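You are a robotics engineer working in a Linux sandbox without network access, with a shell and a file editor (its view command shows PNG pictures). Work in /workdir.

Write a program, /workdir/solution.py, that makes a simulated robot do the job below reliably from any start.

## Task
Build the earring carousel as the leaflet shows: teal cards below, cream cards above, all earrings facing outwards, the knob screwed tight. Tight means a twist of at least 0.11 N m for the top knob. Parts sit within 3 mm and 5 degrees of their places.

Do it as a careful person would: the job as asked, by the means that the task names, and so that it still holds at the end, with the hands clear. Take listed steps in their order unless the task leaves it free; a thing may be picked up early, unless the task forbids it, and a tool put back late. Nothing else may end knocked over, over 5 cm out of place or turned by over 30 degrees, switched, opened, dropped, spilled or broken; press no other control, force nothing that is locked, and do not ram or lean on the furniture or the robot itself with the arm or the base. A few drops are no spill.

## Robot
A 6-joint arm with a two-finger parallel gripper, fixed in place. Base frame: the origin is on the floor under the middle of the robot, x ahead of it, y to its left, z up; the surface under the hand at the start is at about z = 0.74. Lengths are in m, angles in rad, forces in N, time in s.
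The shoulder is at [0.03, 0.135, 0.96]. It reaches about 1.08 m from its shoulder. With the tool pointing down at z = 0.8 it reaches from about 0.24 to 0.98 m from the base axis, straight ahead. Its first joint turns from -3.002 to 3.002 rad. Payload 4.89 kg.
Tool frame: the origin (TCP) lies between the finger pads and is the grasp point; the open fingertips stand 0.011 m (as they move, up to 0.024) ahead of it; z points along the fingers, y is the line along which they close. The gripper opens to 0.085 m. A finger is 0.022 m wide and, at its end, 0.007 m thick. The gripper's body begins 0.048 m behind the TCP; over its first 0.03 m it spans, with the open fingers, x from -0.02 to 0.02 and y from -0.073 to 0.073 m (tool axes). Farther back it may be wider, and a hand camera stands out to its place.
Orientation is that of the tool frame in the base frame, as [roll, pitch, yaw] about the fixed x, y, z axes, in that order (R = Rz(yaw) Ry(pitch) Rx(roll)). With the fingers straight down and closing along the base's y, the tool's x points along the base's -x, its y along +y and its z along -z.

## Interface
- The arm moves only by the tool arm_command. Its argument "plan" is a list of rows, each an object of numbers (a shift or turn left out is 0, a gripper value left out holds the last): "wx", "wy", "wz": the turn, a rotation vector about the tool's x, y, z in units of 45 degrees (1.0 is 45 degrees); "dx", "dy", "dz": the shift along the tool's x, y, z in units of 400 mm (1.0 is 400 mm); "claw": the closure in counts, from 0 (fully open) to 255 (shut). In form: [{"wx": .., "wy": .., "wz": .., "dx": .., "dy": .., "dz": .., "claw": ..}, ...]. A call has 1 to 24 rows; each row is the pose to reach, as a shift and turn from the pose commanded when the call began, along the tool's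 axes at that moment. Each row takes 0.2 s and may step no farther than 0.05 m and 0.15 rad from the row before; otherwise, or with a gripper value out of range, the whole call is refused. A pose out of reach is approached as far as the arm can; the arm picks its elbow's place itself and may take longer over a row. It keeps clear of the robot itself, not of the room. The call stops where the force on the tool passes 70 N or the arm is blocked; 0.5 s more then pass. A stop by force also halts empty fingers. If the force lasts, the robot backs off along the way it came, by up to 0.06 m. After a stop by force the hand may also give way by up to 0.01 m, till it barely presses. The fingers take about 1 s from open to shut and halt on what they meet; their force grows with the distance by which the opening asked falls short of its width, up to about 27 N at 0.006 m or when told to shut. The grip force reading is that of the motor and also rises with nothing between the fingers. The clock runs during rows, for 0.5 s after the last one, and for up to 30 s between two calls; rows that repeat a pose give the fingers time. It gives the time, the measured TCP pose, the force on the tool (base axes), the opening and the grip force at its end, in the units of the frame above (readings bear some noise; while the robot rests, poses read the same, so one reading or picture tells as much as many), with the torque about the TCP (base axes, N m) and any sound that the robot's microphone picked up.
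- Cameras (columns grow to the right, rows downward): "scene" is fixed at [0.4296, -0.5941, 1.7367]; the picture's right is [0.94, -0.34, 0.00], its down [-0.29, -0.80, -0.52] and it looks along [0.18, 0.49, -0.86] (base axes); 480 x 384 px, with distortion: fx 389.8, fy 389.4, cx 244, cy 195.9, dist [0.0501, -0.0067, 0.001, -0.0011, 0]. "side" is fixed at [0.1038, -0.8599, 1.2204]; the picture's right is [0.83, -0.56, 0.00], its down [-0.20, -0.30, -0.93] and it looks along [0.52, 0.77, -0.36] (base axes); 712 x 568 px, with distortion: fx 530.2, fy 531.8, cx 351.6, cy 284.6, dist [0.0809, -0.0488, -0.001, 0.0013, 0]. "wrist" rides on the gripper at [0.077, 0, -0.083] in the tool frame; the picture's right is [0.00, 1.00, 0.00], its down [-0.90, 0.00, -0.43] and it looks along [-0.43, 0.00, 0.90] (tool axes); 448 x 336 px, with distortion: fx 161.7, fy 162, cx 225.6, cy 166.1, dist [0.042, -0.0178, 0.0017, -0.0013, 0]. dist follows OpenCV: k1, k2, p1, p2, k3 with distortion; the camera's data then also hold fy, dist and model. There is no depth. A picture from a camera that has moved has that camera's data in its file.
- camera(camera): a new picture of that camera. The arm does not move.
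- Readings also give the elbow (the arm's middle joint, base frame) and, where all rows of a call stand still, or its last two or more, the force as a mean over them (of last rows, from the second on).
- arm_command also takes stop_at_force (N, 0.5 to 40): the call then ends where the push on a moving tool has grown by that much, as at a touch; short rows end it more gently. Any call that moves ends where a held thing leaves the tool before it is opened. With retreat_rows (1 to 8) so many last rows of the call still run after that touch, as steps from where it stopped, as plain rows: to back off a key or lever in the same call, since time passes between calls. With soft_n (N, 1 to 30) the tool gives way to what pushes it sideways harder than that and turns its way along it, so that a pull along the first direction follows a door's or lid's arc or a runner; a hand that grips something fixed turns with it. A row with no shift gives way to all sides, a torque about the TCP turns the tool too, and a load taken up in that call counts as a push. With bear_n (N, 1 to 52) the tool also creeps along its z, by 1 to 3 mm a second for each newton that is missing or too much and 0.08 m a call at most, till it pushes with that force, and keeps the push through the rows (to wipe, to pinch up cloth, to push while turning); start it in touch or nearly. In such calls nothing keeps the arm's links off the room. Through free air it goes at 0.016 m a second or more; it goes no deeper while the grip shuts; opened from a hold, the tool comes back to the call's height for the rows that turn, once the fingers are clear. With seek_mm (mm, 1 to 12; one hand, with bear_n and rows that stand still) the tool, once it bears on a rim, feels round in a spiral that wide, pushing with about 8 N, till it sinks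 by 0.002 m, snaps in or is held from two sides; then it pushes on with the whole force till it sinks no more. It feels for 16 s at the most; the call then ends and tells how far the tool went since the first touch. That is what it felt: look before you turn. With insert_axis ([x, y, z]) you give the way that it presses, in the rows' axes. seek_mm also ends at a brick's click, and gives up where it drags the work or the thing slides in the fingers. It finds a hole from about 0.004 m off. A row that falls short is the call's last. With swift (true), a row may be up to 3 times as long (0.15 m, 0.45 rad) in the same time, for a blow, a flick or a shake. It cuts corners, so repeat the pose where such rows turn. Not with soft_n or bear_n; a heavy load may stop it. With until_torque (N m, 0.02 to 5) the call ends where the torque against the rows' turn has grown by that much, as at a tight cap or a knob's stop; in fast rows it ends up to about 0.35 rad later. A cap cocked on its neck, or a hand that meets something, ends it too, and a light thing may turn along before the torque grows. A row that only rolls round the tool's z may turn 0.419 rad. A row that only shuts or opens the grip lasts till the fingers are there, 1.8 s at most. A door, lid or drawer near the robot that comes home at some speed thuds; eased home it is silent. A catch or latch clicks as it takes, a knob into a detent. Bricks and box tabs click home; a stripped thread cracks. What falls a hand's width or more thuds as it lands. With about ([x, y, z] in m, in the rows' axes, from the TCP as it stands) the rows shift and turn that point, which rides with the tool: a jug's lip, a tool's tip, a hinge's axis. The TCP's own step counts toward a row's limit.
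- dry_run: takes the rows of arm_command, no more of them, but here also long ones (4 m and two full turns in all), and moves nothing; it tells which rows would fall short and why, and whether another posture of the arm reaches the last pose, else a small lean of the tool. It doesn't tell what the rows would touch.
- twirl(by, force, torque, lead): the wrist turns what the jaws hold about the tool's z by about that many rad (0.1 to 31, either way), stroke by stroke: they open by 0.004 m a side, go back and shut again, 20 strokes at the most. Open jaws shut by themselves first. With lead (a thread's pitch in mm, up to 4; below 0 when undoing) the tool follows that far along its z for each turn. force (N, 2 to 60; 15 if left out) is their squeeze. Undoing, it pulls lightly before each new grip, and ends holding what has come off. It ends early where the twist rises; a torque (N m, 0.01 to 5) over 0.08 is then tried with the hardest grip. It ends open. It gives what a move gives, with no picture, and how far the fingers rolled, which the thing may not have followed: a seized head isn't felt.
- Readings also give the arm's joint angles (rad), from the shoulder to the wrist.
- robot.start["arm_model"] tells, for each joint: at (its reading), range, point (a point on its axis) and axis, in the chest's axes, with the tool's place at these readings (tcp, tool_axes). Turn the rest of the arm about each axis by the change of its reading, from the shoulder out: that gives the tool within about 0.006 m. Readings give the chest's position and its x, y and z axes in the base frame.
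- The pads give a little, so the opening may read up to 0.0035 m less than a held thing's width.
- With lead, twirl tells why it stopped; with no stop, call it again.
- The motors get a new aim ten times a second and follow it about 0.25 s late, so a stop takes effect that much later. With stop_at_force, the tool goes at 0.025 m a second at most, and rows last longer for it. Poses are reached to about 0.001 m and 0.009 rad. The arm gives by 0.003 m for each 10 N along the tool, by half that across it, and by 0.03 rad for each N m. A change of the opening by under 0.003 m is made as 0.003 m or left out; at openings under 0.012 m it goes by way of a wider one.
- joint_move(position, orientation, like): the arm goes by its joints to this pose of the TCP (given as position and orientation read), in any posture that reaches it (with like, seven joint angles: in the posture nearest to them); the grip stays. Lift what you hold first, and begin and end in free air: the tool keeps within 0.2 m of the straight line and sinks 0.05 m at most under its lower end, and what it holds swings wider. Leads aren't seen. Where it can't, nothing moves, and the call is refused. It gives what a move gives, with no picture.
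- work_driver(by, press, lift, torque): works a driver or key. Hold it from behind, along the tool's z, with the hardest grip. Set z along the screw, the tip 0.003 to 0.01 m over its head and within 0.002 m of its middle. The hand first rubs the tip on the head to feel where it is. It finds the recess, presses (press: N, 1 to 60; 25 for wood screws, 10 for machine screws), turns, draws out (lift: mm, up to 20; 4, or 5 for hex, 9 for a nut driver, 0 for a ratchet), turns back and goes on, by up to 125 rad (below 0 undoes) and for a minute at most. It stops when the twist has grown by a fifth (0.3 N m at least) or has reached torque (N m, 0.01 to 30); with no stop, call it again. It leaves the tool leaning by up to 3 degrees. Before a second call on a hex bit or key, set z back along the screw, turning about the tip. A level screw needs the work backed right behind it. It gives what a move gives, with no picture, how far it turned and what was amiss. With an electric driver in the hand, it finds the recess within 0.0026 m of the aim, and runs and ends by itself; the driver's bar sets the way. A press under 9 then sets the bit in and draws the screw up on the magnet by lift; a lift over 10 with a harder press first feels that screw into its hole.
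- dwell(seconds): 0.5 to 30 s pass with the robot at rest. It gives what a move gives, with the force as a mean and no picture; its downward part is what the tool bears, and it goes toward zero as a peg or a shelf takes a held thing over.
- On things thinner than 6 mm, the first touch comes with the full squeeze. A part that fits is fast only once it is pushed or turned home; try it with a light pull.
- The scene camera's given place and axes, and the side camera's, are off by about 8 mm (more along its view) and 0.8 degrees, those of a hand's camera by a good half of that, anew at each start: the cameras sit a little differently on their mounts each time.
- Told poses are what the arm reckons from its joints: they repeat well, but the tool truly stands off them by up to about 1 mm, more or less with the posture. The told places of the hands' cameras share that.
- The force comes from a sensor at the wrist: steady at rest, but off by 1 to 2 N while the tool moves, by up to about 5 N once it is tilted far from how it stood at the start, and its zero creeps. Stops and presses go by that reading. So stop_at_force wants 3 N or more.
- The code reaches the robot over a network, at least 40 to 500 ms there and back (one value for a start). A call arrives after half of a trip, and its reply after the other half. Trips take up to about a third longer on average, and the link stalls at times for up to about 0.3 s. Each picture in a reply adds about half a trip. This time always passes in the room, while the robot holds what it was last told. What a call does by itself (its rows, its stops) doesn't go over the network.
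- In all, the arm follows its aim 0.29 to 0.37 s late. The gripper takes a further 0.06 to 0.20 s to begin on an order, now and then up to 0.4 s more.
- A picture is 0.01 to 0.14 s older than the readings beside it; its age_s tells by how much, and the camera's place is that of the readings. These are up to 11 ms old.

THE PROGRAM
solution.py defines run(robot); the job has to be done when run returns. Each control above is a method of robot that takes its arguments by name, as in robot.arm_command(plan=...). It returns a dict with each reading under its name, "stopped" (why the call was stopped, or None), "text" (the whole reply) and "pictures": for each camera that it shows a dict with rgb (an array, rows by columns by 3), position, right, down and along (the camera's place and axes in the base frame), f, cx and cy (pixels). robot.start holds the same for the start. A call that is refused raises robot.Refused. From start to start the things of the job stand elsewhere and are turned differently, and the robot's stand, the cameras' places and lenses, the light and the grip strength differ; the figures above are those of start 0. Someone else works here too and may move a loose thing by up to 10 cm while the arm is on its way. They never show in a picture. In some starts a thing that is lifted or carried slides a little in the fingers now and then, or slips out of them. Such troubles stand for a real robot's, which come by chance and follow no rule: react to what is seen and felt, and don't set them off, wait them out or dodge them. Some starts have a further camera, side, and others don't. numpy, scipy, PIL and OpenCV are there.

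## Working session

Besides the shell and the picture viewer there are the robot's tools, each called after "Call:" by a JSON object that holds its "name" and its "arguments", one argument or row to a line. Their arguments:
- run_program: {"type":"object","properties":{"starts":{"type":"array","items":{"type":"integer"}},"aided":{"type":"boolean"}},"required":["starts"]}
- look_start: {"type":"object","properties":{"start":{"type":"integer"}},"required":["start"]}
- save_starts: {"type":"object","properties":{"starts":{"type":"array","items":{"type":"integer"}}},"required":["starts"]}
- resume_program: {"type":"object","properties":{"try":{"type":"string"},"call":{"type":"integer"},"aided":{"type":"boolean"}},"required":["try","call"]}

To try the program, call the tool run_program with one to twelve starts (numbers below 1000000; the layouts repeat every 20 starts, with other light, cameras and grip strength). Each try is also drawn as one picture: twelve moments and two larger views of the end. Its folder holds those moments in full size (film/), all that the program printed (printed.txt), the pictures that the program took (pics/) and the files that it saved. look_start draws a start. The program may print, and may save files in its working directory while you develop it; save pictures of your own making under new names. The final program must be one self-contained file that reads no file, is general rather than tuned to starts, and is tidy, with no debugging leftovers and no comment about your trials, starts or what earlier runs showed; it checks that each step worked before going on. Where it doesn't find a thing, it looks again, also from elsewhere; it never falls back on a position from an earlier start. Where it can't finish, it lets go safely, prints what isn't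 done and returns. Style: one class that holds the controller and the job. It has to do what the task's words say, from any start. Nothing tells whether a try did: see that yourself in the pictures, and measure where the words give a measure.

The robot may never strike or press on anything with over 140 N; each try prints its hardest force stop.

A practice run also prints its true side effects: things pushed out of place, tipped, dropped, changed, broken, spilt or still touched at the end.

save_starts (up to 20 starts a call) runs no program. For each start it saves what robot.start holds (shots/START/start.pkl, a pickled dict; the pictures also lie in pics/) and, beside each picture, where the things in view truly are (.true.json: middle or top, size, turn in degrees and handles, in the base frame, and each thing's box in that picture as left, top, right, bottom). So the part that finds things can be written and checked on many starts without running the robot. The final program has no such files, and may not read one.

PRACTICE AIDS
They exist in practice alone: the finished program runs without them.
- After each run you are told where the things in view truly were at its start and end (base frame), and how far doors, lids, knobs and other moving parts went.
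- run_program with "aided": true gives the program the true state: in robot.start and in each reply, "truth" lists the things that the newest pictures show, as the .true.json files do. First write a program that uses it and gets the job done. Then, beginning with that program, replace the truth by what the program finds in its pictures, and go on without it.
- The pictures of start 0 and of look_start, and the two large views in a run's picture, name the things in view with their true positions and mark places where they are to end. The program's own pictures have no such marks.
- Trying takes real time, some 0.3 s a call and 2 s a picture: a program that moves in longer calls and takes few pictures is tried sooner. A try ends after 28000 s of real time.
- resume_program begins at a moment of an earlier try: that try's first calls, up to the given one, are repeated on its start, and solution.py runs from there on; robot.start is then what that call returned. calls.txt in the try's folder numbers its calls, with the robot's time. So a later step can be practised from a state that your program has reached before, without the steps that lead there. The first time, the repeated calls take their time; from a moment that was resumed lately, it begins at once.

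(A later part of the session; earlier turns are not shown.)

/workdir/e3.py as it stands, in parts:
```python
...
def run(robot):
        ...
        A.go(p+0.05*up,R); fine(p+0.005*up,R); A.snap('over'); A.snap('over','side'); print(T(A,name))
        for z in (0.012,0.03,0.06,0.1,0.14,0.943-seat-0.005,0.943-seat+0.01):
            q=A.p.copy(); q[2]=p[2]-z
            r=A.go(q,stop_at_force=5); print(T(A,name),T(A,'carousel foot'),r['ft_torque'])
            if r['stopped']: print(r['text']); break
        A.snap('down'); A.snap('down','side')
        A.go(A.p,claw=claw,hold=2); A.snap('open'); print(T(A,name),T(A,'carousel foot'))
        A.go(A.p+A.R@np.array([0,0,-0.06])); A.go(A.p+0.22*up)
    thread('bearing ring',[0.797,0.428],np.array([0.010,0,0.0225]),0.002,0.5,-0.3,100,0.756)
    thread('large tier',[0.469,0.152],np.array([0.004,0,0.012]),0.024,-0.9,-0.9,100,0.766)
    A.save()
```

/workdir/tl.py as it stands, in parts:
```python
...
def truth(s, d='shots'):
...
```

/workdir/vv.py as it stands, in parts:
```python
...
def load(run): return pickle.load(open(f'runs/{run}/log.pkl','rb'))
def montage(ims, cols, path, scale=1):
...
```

View /workdir/v/a.png

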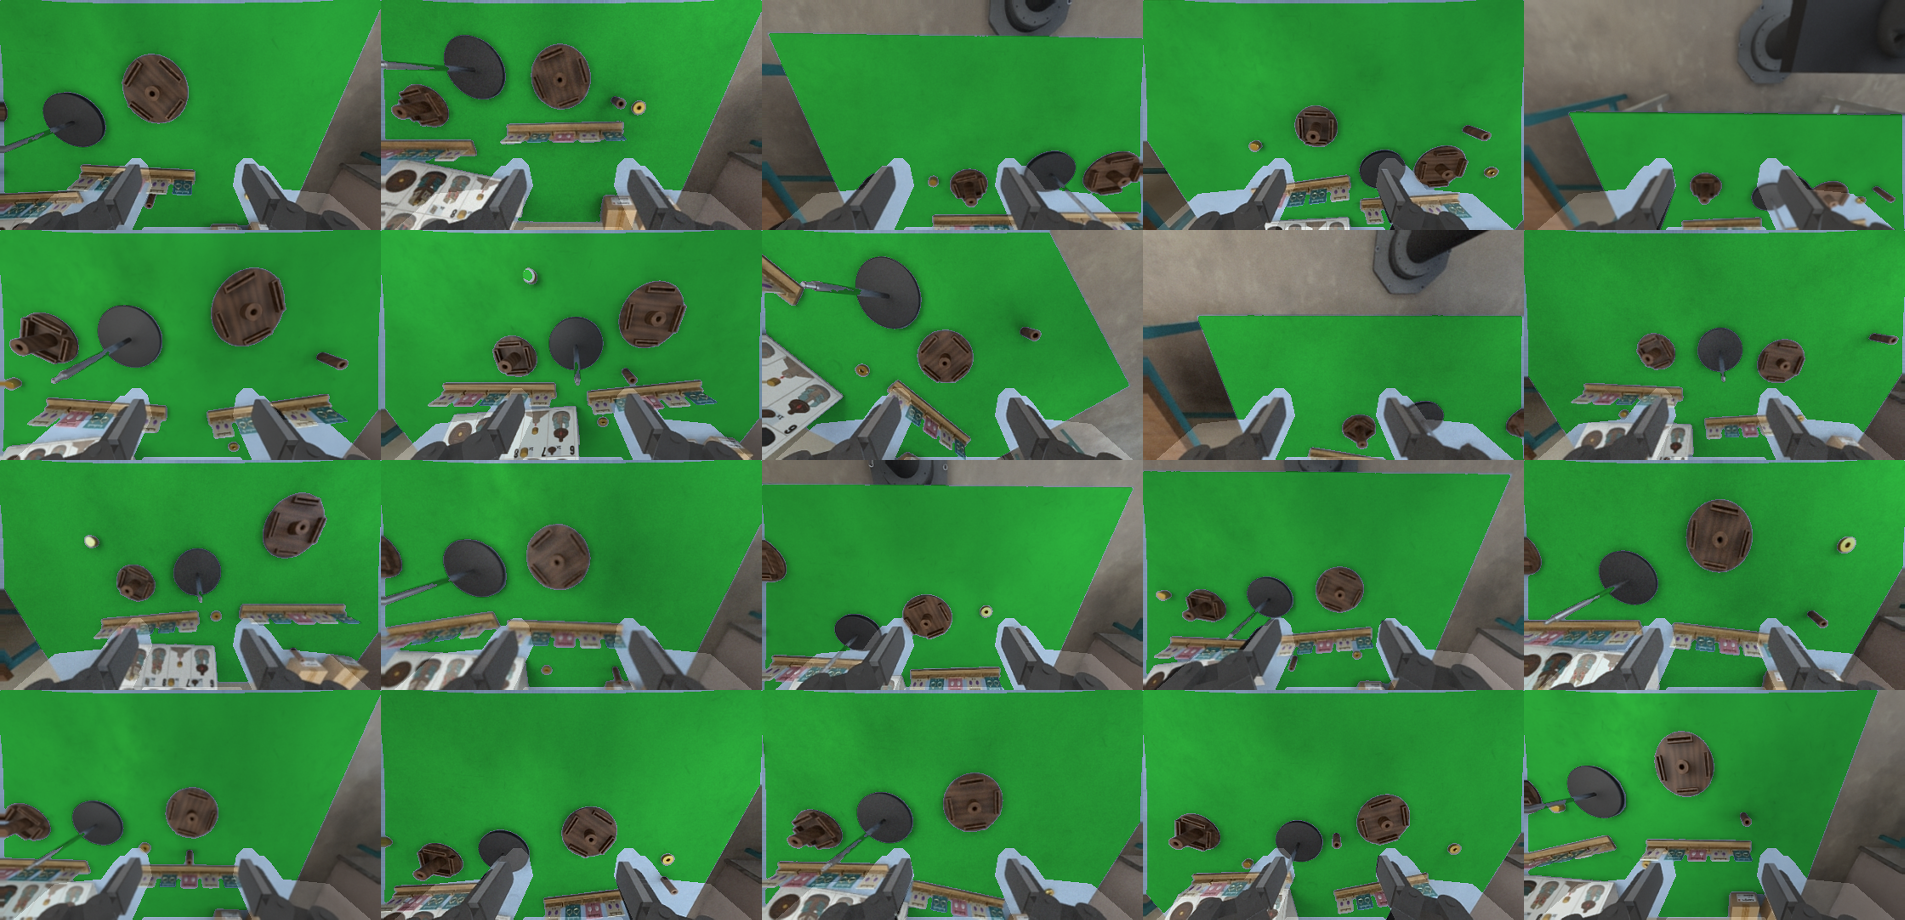

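```bash
cd /workdir && ls && cat src/a_geom.py
```

```text
base.py
dev_geo.py
e1.py
e2.py
e3.py
e4.py
geo0.py
pics
runs
shots
solution.py
src
start0
t_seg.py
tl.py
v
vv.py
"""Builds the earring carousel: ring, large tier, teal cards, spacer, small tier, knob, cream cards.

Every part is a set of convex prisms. The same models serve to measure the parts in the hand camera's
pictures, to plan grips and paths that touch nothing, and to check each step. Poses are 4 x 4 matrices.
A part's origin is the middle of its underside, and a card's earrings face along its x axis.
"""
from functools import lru_cache
from itertools import product
from types import SimpleNamespace

import cv2
import numpy as np
from scipy import ndimage
from scipy.spatial import ConvexHull, cKDTree
from scipy.spatial.transform import Rotation

MM = 0.001
DEG = np.pi / 180
QUARTER = np.pi / 2
DOWN = np.diag([-1.0, 1.0, -1.0, 1.0])


# ------------------------------------------------------------------------------------------------ poses

def shift(x=0.0, y=0.0, z=0.0):
    pose = np.eye(4)
    pose[:3, 3] = x, y, z
    return pose


def turn(x=0.0, y=0.0, z=0.0):
    """The pose that turns by this rotation vector."""
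    pose = np.eye(4)
    pose[:3, :3] = cv2.Rodrigues(np.array([x, y, z], float))[0]
    return pose


def nudge(step):
    """The pose for a six-vector of shift and rotation vector."""
    return shift(*step[:3]) @ turn(*step[3:])


def inverse(pose):
    return np.linalg.inv(pose)


def step_between(a, b):
    """The six-vector that leads from pose a to pose b, along a's axes."""
    delta = inverse(a) @ b
    return np.r_[delta[:3, 3], Rotation.from_matrix(delta[:3, :3]).as_rotvec()]


def apply(pose, points):
    return np.asarray(points) @ pose[:3, :3].T + pose[:3, 3]


def unit(vectors):
    return vectors / (np.linalg.norm(vectors, axis=-1, keepdims=True) + 1e-12)


def wrap(angle, period=2 * np.pi):
    return (angle + period / 2) % period - period / 2


def heading(pose):
    return np.arctan2(pose[1, 0], pose[0, 0])


def apart(a, b):
    """The level distance between two poses."""
    return np.linalg.norm(a[:2, 3] - b[:2, 3])


def hand_at(point, yaw, tilt=0.0):
    """The tool at a point, fingers down. Yaw 0 has the camera towards -x; a positive tilt lowers the camera."""
    return shift(*point) @ turn(z=yaw) @ turn(y=-tilt) @ DOWN


# ------------------------------------------------------------------------------------------------ shapes, sizes in mm

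def prism(outline, bottom, top):
    """Corners of an upright prism: first those of the bottom face, then those of the top face."""
    outline = np.asarray(outline, float)
    return np.vstack([np.c_[outline, np.full(len(outline), z)] for z in (bottom, top)]) * MM


def cylinder(radius, bottom, top):
    angles = np.linspace(0, 2 * np.pi, 64 if radius > 50 else 24, endpoint=False)
    return prism(radius * np.c_[np.cos(angles), np.sin(angles)], bottom, top)


def block(x0, x1, y0, y1, bottom, top):
    return prism([(x0, y0), (x1, y0), (x1, y1), (x0, y1)], bottom, top)


def skin(corners, gap):
    """Points on a prism's surface, about gap apart."""
    def between(a, b):
        count = int(np.linalg.norm(b - a, axis=1).max() / gap) + 2
        return (a + np.linspace(0, 1, count)[:, None, None] * (b - a)).reshape(-1, 3)

    low, high = (between(face, np.roll(face, 1, axis=0)) for face in np.split(corners, 2))
    points = np.vstack([corners, low, high, between(low, high),
                        between(low, low.mean(axis=0)), between(high, high.mean(axis=0))])
    return points[np.unique(np.round(points / gap), axis=0, return_index=True)[1]]


def solid(corners, material=None, gap=4 * MM):
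    """A convex prism. Its outline is looked for in pictures only if it has a material."""
    centre = corners.mean(axis=0)
    return SimpleNamespace(corners=corners, material=material, skin=skin(corners, gap), centre=centre,
                           radius=np.linalg.norm(corners - centre, axis=1).max(),
                           planes=np.unique(ConvexHull(corners).equations.round(6), axis=0))


def shape(solids, hollows=(), **sizes):
    """A rigid model: its solids, and the rims of the dark holes and slots in its upper faces."""
    return SimpleNamespace(solids=solids, hollows=list(hollows), skin=np.vstack([s.skin for s in solids]), **sizes)


def tier_shape(radius, orbit, height):
    quarters = [turn(z=k * QUARTER) for k in range(4)]
    pockets = [solid(apply(q, block(orbit - 6, orbit + 6, -30, 30, 6, 21)), "walnut") for q in quarters]
    slots = [apply(q, block(orbit - 2.8, orbit + 2.8, -27.1, 27.1, 21, 21)) for q in quarters]
    return shape([solid(cylinder(radius, 0, 6), "walnut"), solid(cylinder(16, 6, height), "walnut")] + pockets,
                 slots + [cylinder(5.5, height, height)], radius=radius * MM, height=height * MM, width=32.8 * MM,
                 seats=[q @ shift(orbit * MM, 0, 6 * MM) for q in quarters])


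def rack_shape():
    places = [68 * k for k in range(-2, 3)]
    return shape([solid(block(-25, 25, -170, 170, 0, 7.5), "oak")]
                 + [solid(block(-6, 6, y - 30, y + 30, 8, 23)) for y in places],
                 radius=25 * MM, height=23 * MM, seats=[shift(0, y * MM, 8 * MM) for y in places])


def card_shape(colour):
    return shape([solid(block(-1, 1, -26, 26, 0, 68), colour)], radius=26 * MM, height=68 * MM, width=2 * MM)


def round_shape(radius, height, material, bore=None):
    return shape([solid(cylinder(radius, 0, height), material)], [cylinder(bore, height, height)] if bore else [],
                 radius=radius * MM, height=height * MM, width=(2 * radius + 0.8) * MM)


SHAPES = {
    "foot": shape([solid(cylinder(69.2, 0, 15.5), "black"), solid(cylinder(5, 16, 191)), solid(cylinder(3, 191, 203))],
                  radius=70 * MM, height=203 * MM),
    "ring": round_shape(16, 10, "brass", bore=6),
    "large tier": tier_shape(75, 58, 40),
    "spacer": round_shape(11, 55, "walnut", bore=5.5),
    "small tier": tier_shape(58, 40, 70),
    "knob": round_shape(12.4, 18, "brass"),
    "rack": rack_shape(),
    "teal card": card_shape("teal"),
    "cream card": card_shape("cream"),
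    "other card": card_shape(None),
}
SEAT_HEIGHT = {"ring": 16 * MM, "large tier": 26 * MM, "spacer": 66 * MM, "small tier": 121 * MM, "knob": 191 * MM}
STUD_LENGTH = 12 * MM
SLOT_DEPTH = 15 * MM
FULL_OPENING = 85 * MM


def fingertip(opening):
    """How far the fingertips stand ahead of the TCP: they swing forward as they close."""
    return np.sqrt((57.5 * MM) ** 2 - (opening / 2 - 5.5 * MM) ** 2) - 33 * MM


@lru_cache(maxsize=None)
def hand_shape(opening):
    """The gripper in the tool frame, at an opening given in mm."""
    def across(outline, half_width):
        return prism(outline, -half_width, half_width)[:, [2, 0, 1]]

    def along(outline, half_width):
        return prism(outline, -half_width, half_width)[:, [0, 2, 1]]

    half, tip = opening / 2, fingertip(opening * MM) / MM
    knuckle = np.array([62 + 7 * (opening / 85) ** 0.5 + 1, -62 - 28 * opening / 85])
    pads, backs, links = [], [], []
    for side in (np.array([1, 1]), np.array([-1, 1])):
        pad = [(half, tip), (half + 7, tip), (half + 7, tip - 37.5), (half, tip - 37.5)]
        back = [(half + 7, tip - 6), (half + 14, tip - 7), (half + 14, tip - 40), (half + 7, tip - 40)]
        link = [(half + 1, tip - 38), (half + 30, tip - 42), knuckle + (5 * opening / 85, 4),
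                knuckle - (6, 6), (30, -92), (7, -80)]
        pads.append(solid(across(np.array(pad) * side, 11), "black"))
        backs.append(solid(across(np.array(back) * side, 8)))
        links.append(solid(across(np.array(link) * side, 18), gap=8 * MM))
    palm = solid(across([(-20, -48), (20, -48), (43, -83), (38, -105), (-38, -105), (-43, -83)], 18), gap=8 * MM)
    rear = [solid(corners, gap=8 * MM) for corners in (
        cylinder(39, -190, -104),
        block(-56, -30, -17, 17, -123, -85),
        along([(77, -118), (100, -107), (90, -84), (63, -97)], 14),
        along([(36, -130), (72, -114), (68, -104), (36, -119)], 6))]
    return shape(pads + backs + links + [palm], fingers=np.vstack([s.skin for s in pads + backs]),
                 body=np.vstack([s.skin for s in links + [palm] + rear]))
```

```bash
cd /workdir && cat src/b_vision.py && cat base.py tl.py vv.py t_seg.py
```

```text
# ------------------------------------------------------------------------------------------------ pictures

TABLE_COLOUR = np.array([120.0, 145.0, 170.0])
CREAM = unit(np.array([1.0, 0.94, 0.8]))
# For each material a measure of colour that rises where the material ends, and the least rise per pixel at an edge.
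CONTRAST = {
    "walnut": (lambda c: c @ [-0.5, 0.0, 1.0], 8),
    "oak": (lambda c: c @ [-0.7, 0.0, 1.0], 8),
    "brass": (lambda c: c @ [-1.0, 0.0, 1.0], 8),
    "black": (lambda c: c @ [0.2, 0.4, 0.4], 8),
    "hollow": (lambda c: c @ [0.8, 0.4, 0.0], 5),
    "teal": (lambda c: c @ [1.0, -0.5, -0.4], 5),
    "cream": (lambda c: np.linalg.norm(c - (c @ CREAM)[..., None] * CREAM, axis=-1), 4),
}


def pinhole(picture):
    """The picture without its lens distortion."""
    lens = np.array([[picture["f"], 0, picture["cx"]], [0, picture.get("fy", picture["f"]), picture["cy"]], [0, 0, 1]])
    rgb = np.asarray(picture["rgb"], np.float32)
    maps = cv2.initUndistortRectifyMap(lens, np.array(picture.get("dist", np.zeros(5)), float), None, lens,
                                       rgb.shape[1::-1], cv2.CV_32FC1)
    valid = (maps[0] >= 0) & (maps[0] <= rgb.shape[1] - 1) & (maps[1] >= 0) & (maps[1] <= rgb.shape[0] - 1)
    return SimpleNamespace(rgb=cv2.remap(rgb, *maps, cv2.INTER_LANCZOS4, borderMode=cv2.BORDER_REPLICATE),
                           focal=lens.diagonal()[:2], centre=lens[:2, 2], valid=valid)


def project(view, points):
    """Pixels of points that are given in the camera's frame."""
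    return points[..., :2] / np.maximum(points[..., 2:], 5 * MM) * view.focal + view.centre


def pick_pixels(mask, pixels):
    """The mask's values at these pixels; false outside the picture."""
    cells = np.round(pixels).astype(int)
    within = (cells >= 0).all(axis=-1) & (cells < mask.shape[::-1]).all(axis=-1)
    cells[~within] = 0
    return within & mask[cells[..., 1], cells[..., 0]]


def colours_at(view, pixels):
    """Colours at a two-dimensional array of pixels."""
    pixels = pixels.astype(np.float32)
    return cv2.remap(view.rgb, pixels[..., 0], pixels[..., 1], cv2.INTER_CUBIC, borderMode=cv2.BORDER_REPLICATE)


def cover(view, model, pose):
    """The pixels that a model covers, its pose given in the camera's frame."""
    mask = np.zeros(view.valid.shape, np.uint8)
    for part in model.solids:
        points = apply(pose, part.corners)
        if points[:, 2].max() > 20 * MM:
            cv2.fillConvexPoly(mask, cv2.convexHull(np.round(project(view, points)).astype(np.int32)), 1)
    return mask > 0


def hidden(part, eye, points, margin, behind=False):
    """Which lines of sight pass through a solid before their point, or with behind anywhere. All in its frame."""
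    rays = points - eye
    hit = np.linalg.norm(np.cross(unit(rays), part.centre - eye), axis=1) < part.radius + margin
    if hit.any():
        slope = rays[hit] @ part.planes[:, :3].T
        slope[np.abs(slope) < 1e-9] = 1e-9
        reach = (margin - part.planes[:, :3] @ eye - part.planes[:, 3]) / slope
        enter, leave = np.where(slope < 0, reach, 0).max(axis=1), np.where(slope > 0, reach, np.inf).min(axis=1)
        hit[hit] = (enter < leave) & (behind | (enter < 1))
    return hit


def outline(view, corners, pose):
    """Points along the outline of a convex body as the camera sees it, and their outward normals in the picture."""
    pixels = project(view, apply(pose, corners))
    start = cv2.convexHull(pixels.astype(np.float32), returnPoints=False)[:, 0]
    end = np.roll(start, -1)
    sides = pixels[end] - pixels[start]
    lengths = np.linalg.norm(sides, axis=1)
    counts = np.where(lengths > 1.0, np.clip(np.round(lengths / 2.5), 1, 40), 0).astype(int)
    side = np.repeat(np.arange(len(start)), counts)
    share = (np.arange(len(side)) - np.repeat(np.cumsum(counts) - counts, counts) + 0.5) / counts[side]
    points = corners[start[side]] + share[:, None] * (corners[end[side]] - corners[start[side]])
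    return points, unit(sides[side] @ np.array([[0.0, -1.0], [1.0, 0.0]]))


def visible_edges(view, model, pose, others, hollows=True):
    """The edges of a model that should show in a view, as (points, normals, material).

    others lists (model, pose) of what may hide them. Poses are in the camera's frame.
    """
    eye = inverse(pose)[:3, 3]
    pieces = [(part.corners, part.material, part) for part in model.solids if part.material]
    if hollows:
        pieces += [(rim, "hollow", None) for rim in model.hollows if unit(eye - rim[0])[2] > 0.25]
    neighbours = [(other, inverse(place) @ pose) for other, place in others]
    edges = []
    for corners, material, owner in pieces:
        if apply(pose, corners)[:, 2].min() < 15 * MM:
            continue
        points, normals = outline(view, corners, pose)
        pixels = project(view, apply(pose, points))
        keep = pick_pixels(view.valid, pixels + 5 * normals) & pick_pixels(view.valid, pixels - 5 * normals)
        if not keep.any():
            continue
        margin = 1.3 * np.linalg.norm(points.mean(axis=0) - eye) / view.focal[0]
        for part in model.solids:
            if part is not owner and (owner is not None or part.corners[:, 2].max() > corners[0, 2] + MM):
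                keep &= ~hidden(part, eye, points, margin, behind=owner is not None)
        for other, into in neighbours:
            there, seen_from = apply(into, points), apply(into, eye)
            lifted = there + 1.5 * margin * unit(seen_from - there)
            for part in other.solids:
                keep &= ~hidden(part, seen_from, lifted, margin, behind=part.material == material)
        if keep.any():
            edges.append((points[keep], normals[keep], material))
    return edges


def find_edges(view, pixels, normals, material, reach):
    """How far along its normal each edge point truly lies, in pixels, and whether an edge was found there."""
    measure, least = CONTRAST[material]
    offsets = np.arange(-reach - 1.0, reach + 1.01, 0.25)
    line = pixels[:, None] + offsets[None, :, None] * normals[:, None]
    aside = 0.6 * normals[:, None, ::-1] * [1, -1]
    profile = measure((colours_at(view, line + aside) + colours_at(view, line - aside)) / 2)
    rise = 4 * ndimage.gaussian_filter1d(profile, 2.0, axis=1, order=1)[:, 3:-3]
    peak = np.clip(rise.argmax(axis=1), 1, rise.shape[1] - 2)
    before, top, after = (rise[np.arange(len(peak)), peak + k] for k in (-1, 0, 1))
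    fraction = np.clip(0.5 * (before - after) / np.minimum(before - 2 * top + after, -1e-6), -1, 1)
    return offsets[peak + 3] + 0.25 * fraction, (top >= np.maximum(before, after)) & (top > least)


def align(sights, spread, reaches):
    """Fits parameters so that models' edges meet those in the pictures.

    A sight is (view, model, place, others): place(parameters) is the model's pose in the camera's frame.
    spread is how far each parameter may plausibly be from zero. Returns the parameters and, for each sight,
    the number of edge points that were confirmed and the number that should have been.
    """
    spread = np.asarray(spread, float)
    values = np.zeros(len(spread))
    for reach in reaches:
        rows, misses, tallies = [np.zeros((0, len(spread)))], [np.zeros(0)], []
        for view, model, place, others in sights:
            pose = place(values)
            varied = [place(values + 1e-5 * change) for change in np.eye(len(spread))]
            tally = np.zeros(2)
            for points, normals, material in visible_edges(view, model, pose, others, hollows=reach <= 3):
                pixels = project(view, apply(pose, points))
                miss, found = find_edges(view, pixels, normals, material, reach)
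                slopes = [((project(view, apply(p, points)) - pixels) * normals).sum(axis=1) / 1e-5 for p in varied]
                rows.append(np.array(slopes).T[found])
                misses.append(miss[found])
                tally += (found & (np.abs(miss) < 0.9)).sum(), len(miss)
            tallies.append(tally)
        rows, misses = np.vstack(rows), np.concatenate(misses)
        change = np.zeros(len(spread))
        for scale in np.geomspace(reach, max(0.35, reach / 6), 5):
            weights = 1 / (1 + ((misses - rows @ change) / scale) ** 2) / 0.5 ** 2
            change = np.linalg.solve(rows.T * weights @ rows + np.diag(spread ** -2),
                                     rows.T * weights @ misses - values * spread ** -2)
        values = values + change
    return values, np.array(tallies).reshape(-1, 2)


def bare_table(rgb, usable):
    """The pixels that show the bare table, and its colour: it is the bluest of the large even regions."""
    smooth = cv2.GaussianBlur(np.log(np.maximum(rgb, 0) + 12), (0, 0), 1.3)
    slope = np.sqrt(sum(cv2.Sobel(smooth, cv2.CV_32F, *d, scale=1 / 8) ** 2 for d in ((1, 0), (0, 1))).sum(axis=2))
    regions, count = ndimage.label(ndimage.binary_opening((slope < 0.035) & usable, iterations=2))
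    sizes = np.bincount(regions.ravel(), minlength=count + 1)
    tones = {k: np.median(smooth[regions == k], axis=0) for k in range(1, count + 1) if sizes[k] > 60}
    large = [k for k in tones if sizes[k] > 4000]
    if not large:
        return np.zeros_like(usable), None
    main = max(large, key=lambda k: tones[k] @ [-1, 0, 1] + 0.05 * np.log(sizes[k]))

    def alike(change):
        bright = change.mean(axis=-1)
        return ((change @ [1, 0, -1] < 0.11) & (np.abs(change @ [1, -2, 1]) < 0.16) & (change @ [1, 0, -1] > -0.3)
                & (bright > -0.42) & (bright < 0.3))

    core = np.isin(regions, [k for k in tones if alike(tones[k] - tones[main])])
    weight = cv2.GaussianBlur(core.astype(np.float32), (0, 0), 5)[..., None]
    nearby = (cv2.GaussianBlur(smooth * core[..., None], (0, 0), 5) + 1e-3 * tones[main]) / (weight + 1e-3)
    sharp = cv2.GaussianBlur(np.log(np.maximum(rgb, 0) + 12), (0, 0), 0.8)
    table = ndimage.binary_opening(usable & alike(sharp - nearby))
    return ndimage.binary_propagation(core & table, mask=table), np.exp(tones[main]) - 12
import numpy as np, pickle
from scipy.spatial.transform import Rotation as Rot
DOWN = np.diag([-1.0, 1.0, -1.0])
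def Rz(a): return Rot.from_euler('z', a).as_matrix()
def Ry(a): return Rot.from_euler('y', a).as_matrix()
class Arm:
    def __init__(s, robot):
        s.r = robot; s.last = robot.start; s.log=[]
        s.p, s.R = s.meas()
    def meas(s):
        return np.array(s.last['position'], float), Rot.from_euler('xyz', s.last['orientation']).as_matrix()
    def rows(s, p, R, step=0.045, rstep=0.14):
        d = s.R.T @ (np.array(p) - s.p); w = Rot.from_matrix(s.R.T @ R).as_rotvec()
        n = int(max(1, np.ceil(np.linalg.norm(d)/step), np.ceil(np.linalg.norm(w)/rstep)))
        return d, w, n
    def go(s, p, R=None, claw=None, step=0.045, hold=0, **kw):
        R = s.R if R is None else R
        while True:
            d, w, n = s.rows(p, R, step)
            m = min(n, 24-hold)
            plan = []
            for i in list(range(1, m+1))+[m]*hold:
                a = d*i/n/0.4; b = w*i/n/(np.pi/4)
                row = dict(dx=a[0], dy=a[1], dz=a[2], wx=b[0], wy=b[1], wz=b[2])
                if claw is not None: row['claw'] = claw
                plan.append({k: float(v) for k, v in row.items()})
            s.last = s.r.arm_command(plan=plan, **kw)
            s.p = s.p + s.R @ (d*m/n); s.R = s.R @ Rot.from_rotvec(w*m/n).as_matrix()
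            if s.last['stopped']:
                print('STOPPED', s.last['stopped']); s.p, s.R = s.meas(); break
            if m == n: break
        pm, Rm = s.meas()
        print('go', np.round(s.p,4), 'err mm', np.round((pm-s.p)*1e3,2), 'mrad', np.round(Rot.from_matrix(Rm@s.R.T).as_rotvec()*1e3,1), 'F', s.last['ft_force'], 'w', s.last['width'], s.last['finger_force'], 't', s.last['clock'])
        return s.last
    def snap(s, tag, cam='wrist'):
        r = s.r.camera(camera=cam)
        s.log.append((tag, cam, {k:v for k,v in r.items()}))
        return r
    def save(s): pickle.dump(s.log, open('log.pkl','wb'))
    def thing(s, name):
        return [t for t in s.r.start['truth'] if t['name']==name]
import pickle, json, numpy as np, cv2, glob
def truth(s, d='shots'):
    out=[]
    for c in ['scene','side','wrist']:
        try: t=json.load(open(f'{d}/{s}/pics/000_{c}.true.json'))['things']
        except FileNotFoundError: continue
        for a in t:
            if not any(b['name']==a['name'] and np.linalg.norm(np.array(a['centre'])-b['centre'])<0.003 for b in out): out.append(a)
    return out
import pickle, numpy as np, cv2
def load(run): return pickle.load(open(f'runs/{run}/log.pkl','rb'))
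def montage(ims, cols, path, scale=1):
    ims=[cv2.resize(i,None,fx=scale,fy=scale,interpolation=cv2.INTER_CUBIC) if scale!=1 else i for i in ims]
    h=max(i.shape[0] for i in ims); w=max(i.shape[1] for i in ims)
    rows=(len(ims)+cols-1)//cols
    M=np.zeros((rows*h,cols*w,3),np.uint8)
    for k,i in enumerate(ims):
        M[k//cols*h:k//cols*h+i.shape[0],k%cols*w:k%cols*w+i.shape[1]]=i
    cv2.imwrite(path,M[:,:,::-1])
exec(open('src/a_geom.py').read()); exec(open('src/b_vision.py').read())
import pickle,sys,time
from vv import montage
M=inverse(shift(0.0772,0,-0.083)@np.array([[0,-.9026,-.4306,0],[1,0,0,0],[0,-.4306,.9026,0],[0,0,0,1]]))
ims=[]
for s in range(int(sys.argv[1]),int(sys.argv[1])+20):
    d=pickle.load(open(f'shots/{s}/start.pkl','rb')); v=pinhole(d['pictures']['wrist'])
    t=time.time()
    hand=ndimage.binary_dilation(cover(v,hand_shape(85),M),iterations=8)
    m,c=bare_table(v.rgb,v.valid&~hand)
    im=np.clip(v.rgb*TABLE_COLOUR/c,0,255); im[m]=im[m]*[0.3,1,0.3]; im[hand]+=40
    ims.append(np.clip(im,0,255).astype(np.uint8)[:270]); print(s,np.round(c),end='; ')
print(time.time()-t)
montage(ims,5,'v/a.png',0.85)
```

```bash
cd /workdir && cat e4.py | head -120; python3 -c "
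import pickle,numpy as np
d=pickle.load(open('shots/0/start.pkl','rb'))
print(d.keys())
print(d['arm_model'])
print({k:v for k,v in d['pictures']['wrist'].items() if k!='rgb'})
print(d['text'][:1500])
"
```

```text
import io, contextlib
def T(A,name,near=None):
    return [ (t['centre'],t['yaw'],t['tilt']) for t in A.last['truth'] if t['name']==name and (near is None or np.linalg.norm(np.array(t['centre'])-near)<0.07)]
def run(robot):
    A = Arm(robot); up=np.array([0,0,1.])
    def quiet(*a,**k):
        with contextlib.redirect_stdout(io.StringIO()): return A.go(*a,**k)
    quiet([0.55,0.15,1.1],DOWN)
    R0=Rz(0.4)@Ry(0.3)@DOWN; p=np.array([0.55,0.15,1.1]); quiet(p,R0)
    for i in range(12):
        quiet(p+[0.0003*i,0,0],R0); pm,Rm=A.meas(); print('x',i*3,np.round((pm-p)*1e3,1),np.round(Rot.from_matrix(Rm@R0.T).as_rotvec()*1e3,0))
    for i in range(10):
        quiet(p,Rz(0.002*i)@R0); pm,Rm=A.meas(); print('r',i*2,np.round((pm-p)*1e3,1),np.round(Rot.from_matrix(Rm@R0.T).as_rotvec()*1e3,0))
    tier=[t for t in A.last['truth'] if t['name']=='large tier'][0]; c=np.array([0.538,-0.06,0.]); ty=np.radians(tier['yaw'])
    def card(cx,cy,cyaw,k,side,tilt,rad,floor,ty):
        n=np.radians(cyaw-90)   # facing
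        g=np.array([0.0,0,0.016]); 
        R=Rz(n+side*np.pi/2+np.pi)@Ry(-tilt)@DOWN
        p=np.array([cx-0.0,cy,0.807])-R@g
        quiet([A.p[0],A.p[1],1.06]); quiet([0.65,cy,1.06],DOWN); quiet(p+0.15*up,R,claw=190); quiet(p+0.03*up,R); A.snap('cpre'); A.go(p,R); A.snap('cat')
        A.go(p,R,claw=255,hold=2); print(T(A,'earring card',p))
        A.go(p+0.03*up,R); A.snap('clift'); print(T(A,'earring card',p)); quiet(p+0.23*up,R)
        a=ty+k*np.pi/2
        R=Rz(a+side*np.pi/2+np.pi)@Ry(-tilt)@DOWN
        q=c+rad*np.array([np.cos(a),np.sin(a),0])+(floor+0.059)*up-R@g
        quiet([0.65,0,1.06],DOWN); quiet([q[0],q[1],1.06],R); A.go(q+0.05*up,R); A.snap('cover'); A.go(q+0.02*up,R); A.snap('cover'); A.snap('cover','side'); print(T(A,'earring card',q))
        A.go(q-0.004*up,R,stop_at_force=4); print('dz',A.meas()[0][2]-q[2],T(A,'earring card',q-0.03*up), A.last.get('sound'))
        A.go(A.p,R,claw=200,hold=2); print(T(A,'earring card',q-0.03*up),T(A,'large tier'),T(A,'small tier')); quiet(A.p+0.2*up); A.snap('cdone')
    card(0.719,0.209,-94,1,1,-0.5,0.059,0.772,ty)
    card(0.706,0.005,-94,2,-1,0.5,0.059,0.772,ty)
    def thread(name,c,g,gz,th,yaw0,yaw1,claw,seat):
        R=Rz(yaw0)@Ry(-th)@DOWN
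        p=np.array([c[0],c[1],0.74+gz])-R@g
        quiet([A.p[0],A.p[1],1.06],DOWN)
        quiet(p+0.26*up,R,claw=claw); quiet(p+0.05*up,R); A.snap('pre'); A.go(p,R)
        r=A.go(A.p,A.R,claw=255,hold=2)
        A.go(A.p+0.26*up); A.snap('lifted'); print(T(A,name),A.last['ft_force'])
        R=Rz(yaw1)@Ry(-th)@DOWN
        p=np.array([0.538,-0.06,0.943+gz])-R@g
        quiet(p+0.05*up,R); A.go(p+0.005*up,R); A.snap('over'); print(T(A,name))
        if name=='top knob': return
        q=A.p.copy(); q[2]=p[2]-(0.943-seat+0.01)
        r=A.go(q,stop_at_force=8); print(T(A,name),T(A,'carousel foot'),r['ft_torque'])
        A.go(A.p,claw=claw,hold=2); print(T(A,name),T(A,'carousel foot'))
        quiet(A.p+A.R@np.array([0,0,-0.03])); quiet(A.p+0.1*up)
    thread('spacer tube',[0.786,0.105],np.array([0.0,0,0.010]),0.043,-0.5,0.3,0,100,0.806)
    thread('small tier',[0.49,-0.281],np.array([0.0,0,0.008]),0.055,0,0,0,100,0.861)
    thread('top knob',[0.694,-0.358],np.array([0.0,0,0.0225]),0.004,0,0,0,100,0.861)
    r=A.go(A.p-0.025*up,stop_at_force=4); print(T(A,'top knob'))
    for k in range(3):
        r=robot.twirl(by=12,force=15,torque=0.16,lead=1.0); A.last=r
        print({a:b for a,b in r.items() if a not in('truth','text','pictures','chest axes','chest position','elbow','joint angles')}); print(T(A,'top knob'),T(A,'small tier'),T(A,'large tier'),T(A,'carousel foot'))
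        A.snap('twirl')
        if r['stopped']: break
    A.p,A.R=A.meas(); quiet(A.p+0.1*up); A.snap('end'); A.snap('end','side')
    A.save()
dict_keys(['stopped', 'text', 'clock', 'position', 'orientation', 'ft_force', 'ft_torque', 'width', 'finger_force', 'joint angles', 'elbow', 'chest position', 'chest axes', 'pictures', 'arm_model'])
{'at': [0.21712, 0.05236, 0.0, 1.88112, 1.93295, 1.5708, 0.21712], 'range': [[-2.96706, 2.96706], [-1.65806, 1.95477], [0.0, 0.0], [0.03491, 2.86234], [-1.15192, 4.76475], [-2.96706, 2.96706], [-3.05433, 3.05433]], 'point': [[0.06, 0.0, 0.0], [0.0303, 0.1348, 0.0], [0.0303, 0.1348, 0.0], [0.0802, 0.0116, 0.4244], [0.4381, 0.0906, 0.2854], [0.4107, 0.2146, 0.2854], [0.5083, 0.2361, 0.1853]], 'axis': [[0.0, 0.0, 1.0], [-0.2155, 0.9765, 0.0], [0.0, 0.0, 0.0], [-0.2155, 0.9765, 0.0], [0.2155, -0.9765, 0.0], [-0.9765, -0.2155, 0.0005], [-0.0005, -0.0001, -1.0]], 'slides': [False, False, False, False, False, False, False], 'tcp': [0.5083, 0.2361, 0.0433], 'tool_axes': [[-1.0, 0.0, 0.0005], [0.0, 1.0, -0.0001], [-0.0005, -0.0001, -1.0]]}
{'position': array([0.4311, 0.2362, 1.0863]), 'right': array([ 7.0e-04,  1.0e+00, -1.1e-03]), 'down': array([ 9.026e-01, -1.000e-04,  4.306e-01]), 'along': array([ 0.4306, -0.0013, -0.9026]), 'f': 161.7, 'cx': 225.6, 'cy': 166.1, 'fy': 162.0, 'dist': array([ 0.042 , -0.0178,  0.0017, -0.0013,  0.    ]), 'model': 'radial', 'age_s': 0.028}
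clock: 0.0
position: [0.5083, 0.2361, 1.0033]
orientation: [-3.141, 0.0, -3.142]
ft_force: [0.0, 0.0, 0.0]
ft_torque: [0.0, 0.0, 0.0]
width: 0.0851
finger_force: 0.0
joint angles: [0.216, 0.052, 0.0, 1.881, 1.932, 1.571, 0.216]
elbow: [0.0802, 0.012, 1.3839]
chest position: [-0.0001, -0.0, 0.96]
chest axes: [[1.0, 0.0, 0.0], [0.0, 1.0, 0.0], [0.0, 0.0, 1.0]]
```

View /workdir/start0/pics/000_scene.png

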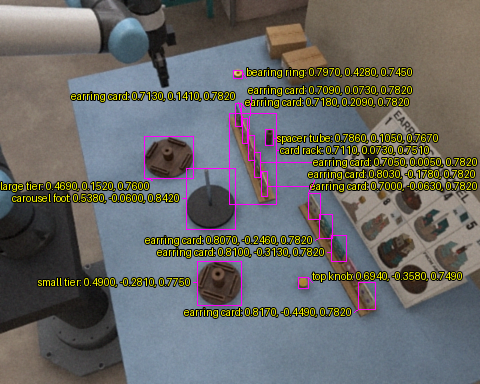

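View /workdir/start0/pics/000_side.png

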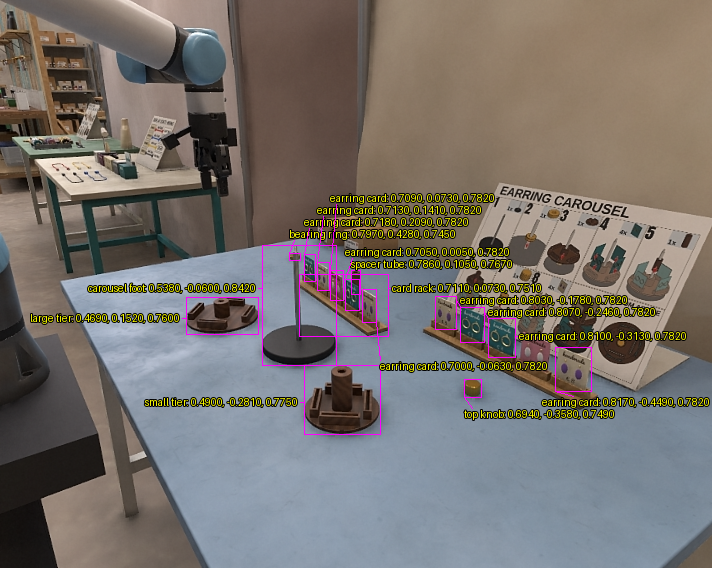

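```bash
cd /workdir && cat > t_map.py <<'EOF'
from tl import *
import collections
ims=[]
names=collections.Counter()
for s in range(20):
    im=np.full((400,300,3),255,np.uint8)
    def P(p): return (int(20+p[0]*200),int(180-p[1]*200))
    cv2.circle(im,P((0.06,0)),int(0.92*200),(200,200,200),1)
    for t in truth(s):
        names[t['name']]+=1
        c=t['centre']; sz=t['size']; col={'bearing ring':(0,160,255),'top knob':(0,0,255),'spacer tube':(0,150,0),'carousel foot':(0,0,0),'large tier':(30,60,120),'small tier':(120,60,30),'earring card':(200,0,200),'card rack':(120,120,120)}.get(t['name'],(255,0,0))
        a=np.radians(t.get('yaw',0)); R=np.array([[np.cos(a),-np.sin(a)],[np.sin(a),np.cos(a)]])
        if t['name'] in('card rack','earring card') or col==(255,0,0):
            cv2.polylines(im,[np.array([P(c[:2]+R@(np.array(k)*sz[:2]/2)) for k in[(1,1),(1,-1),(-1,-1),(-1,1)]])],True,col,1)
        else: cv2.circle(im,P(c),max(2,int(sz[0]*100)),col,-1 if sz[0]<.05 else 1)
    cv2.putText(im,str(s),(5,20),0,0.6,(0,0,0),2); cv2.rectangle(im,(0,0),(299,399),(0,0,0),1)
    ims.append(im)
M=np.vstack([np.hstack(ims[k*7:k*7+7]+[ims[0]*0]*(7-len(ims[k*7:k*7+7]))) for k in range(3)])
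cv2.imwrite('v/a.png',cv2.resize(M,None,fx=.8,fy=.8,interpolation=cv2.INTER_AREA)); print(names)
EOF
python3 t_map.py; python3 - <<'EOF'
import pickle,numpy as np,cv2
from vv import montage
ims=[pickle.load(open(f'shots/{s}/start.pkl','rb'))['pictures']['scene']['rgb'] for s in range(20)]
montage(ims,5,'v/b.png',0.75)
for s in range(20):
    d=pickle.load(open(f'shots/{s}/start.pkl','rb')); print(s,d['position'],d['chest position'],np.round(d['pictures']['scene']['position'],2),d['joint angles'][0])
EOF
```

```text
Counter({'earring card': 175, 'carousel foot': 20, 'bearing ring': 20, 'spacer tube': 20, 'large tier': 20, 'small tier': 20, 'top knob': 20, 'card rack': 14})
0 [0.5083, 0.2361, 1.0033] [-0.0001, -0.0, 0.96] [ 0.43 -0.59  1.74] 0.216
1 [0.6122, 0.0473, 1.0528] [0.0, 0.0, 0.9602] [ 0.13 -0.67  1.58] -0.159
2 [0.4666, -0.4356, 0.9981] [0.0002, -0.0001, 0.9601] [ 0.13 -0.89  2.29] -1.047
3 [0.4424, -0.1517, 1.0119] [0.0, 0.0002, 0.96] [0.15 0.43 1.59] -0.71
4 [0.2424, -0.3698, 1.0526] [-0.0002, 0.0002, 0.9602] [ 0.25 -0.74  1.61] -1.443
5 [0.6356, 0.0464, 0.9884] [-0.0, 0.0001, 0.96] [ 0.31 -1.45  2.  ] -0.154
6 [0.5608, -0.2028, 1.0227] [0.0001, -0.0001, 0.96] [ 0.4  -0.83  1.53] -0.635
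7 [0.5383, -0.3031, 1.0251] [-0.0, 0.0001, 0.96] [-0.63 -0.72  1.67] -0.803
8 [0.3769, -0.4651, 1.0122] [0.0001, -0.0, 0.9604] [ 0.47 -0.68  1.66] -1.213
9 [0.5585, -0.0492, 1.0838] [0.0002, -0.0002, 0.9601] [ 0.22 -0.81  1.4 ] -0.368
10 [0.5805, 0.1552, 1.0757] [-0.0001, 0.0001, 0.9599] [0.09 0.85 1.44] 0.042
11 [0.5291, 0.1844, 1.0153] [-0.0001, 0.0001, 0.96] [ 0.3  -0.85  1.38] 0.106
12 [0.4451, 0.2605, 1.0243] [-0.0001, 0.0001, 0.9599] [ 0.36 -0.51  1.6 ] 0.302
13 [0.5235, 0.0911, 1.0665] [0.0001, 0.0001, 0.9601] [ 0.63 -0.95  1.53] -0.094
14 [0.6192, -0.0299, 1.017] [-0.0001, -0.0001, 0.9601] [ 0.26 -0.76  1.62] -0.295
15 [0.5315, 0.2061, 1.0405] [-0.0, 0.0, 0.9601] [ 0.05 -0.68  1.46] 0.148
16 [0.543, 0.1379, 1.0092] [-0.0, 0.0002, 0.9599] [ 0.26 -0.58  1.57] 0.009
17 [0.5527, 0.0895, 1.0036] [0.0, -0.0001, 0.9599] [ 0.1  -0.81  1.86] -0.089
18 [0.4793, -0.0811, 1.0249] [0.0001, 0.0, 0.9599] [ 0.04 -0.74  1.5 ] -0.51
19 [0.5765, 0.0949, 1.0569] [-0.0, 0.0, 0.9599] [ 0.36 -1.    1.47] -0.075
```

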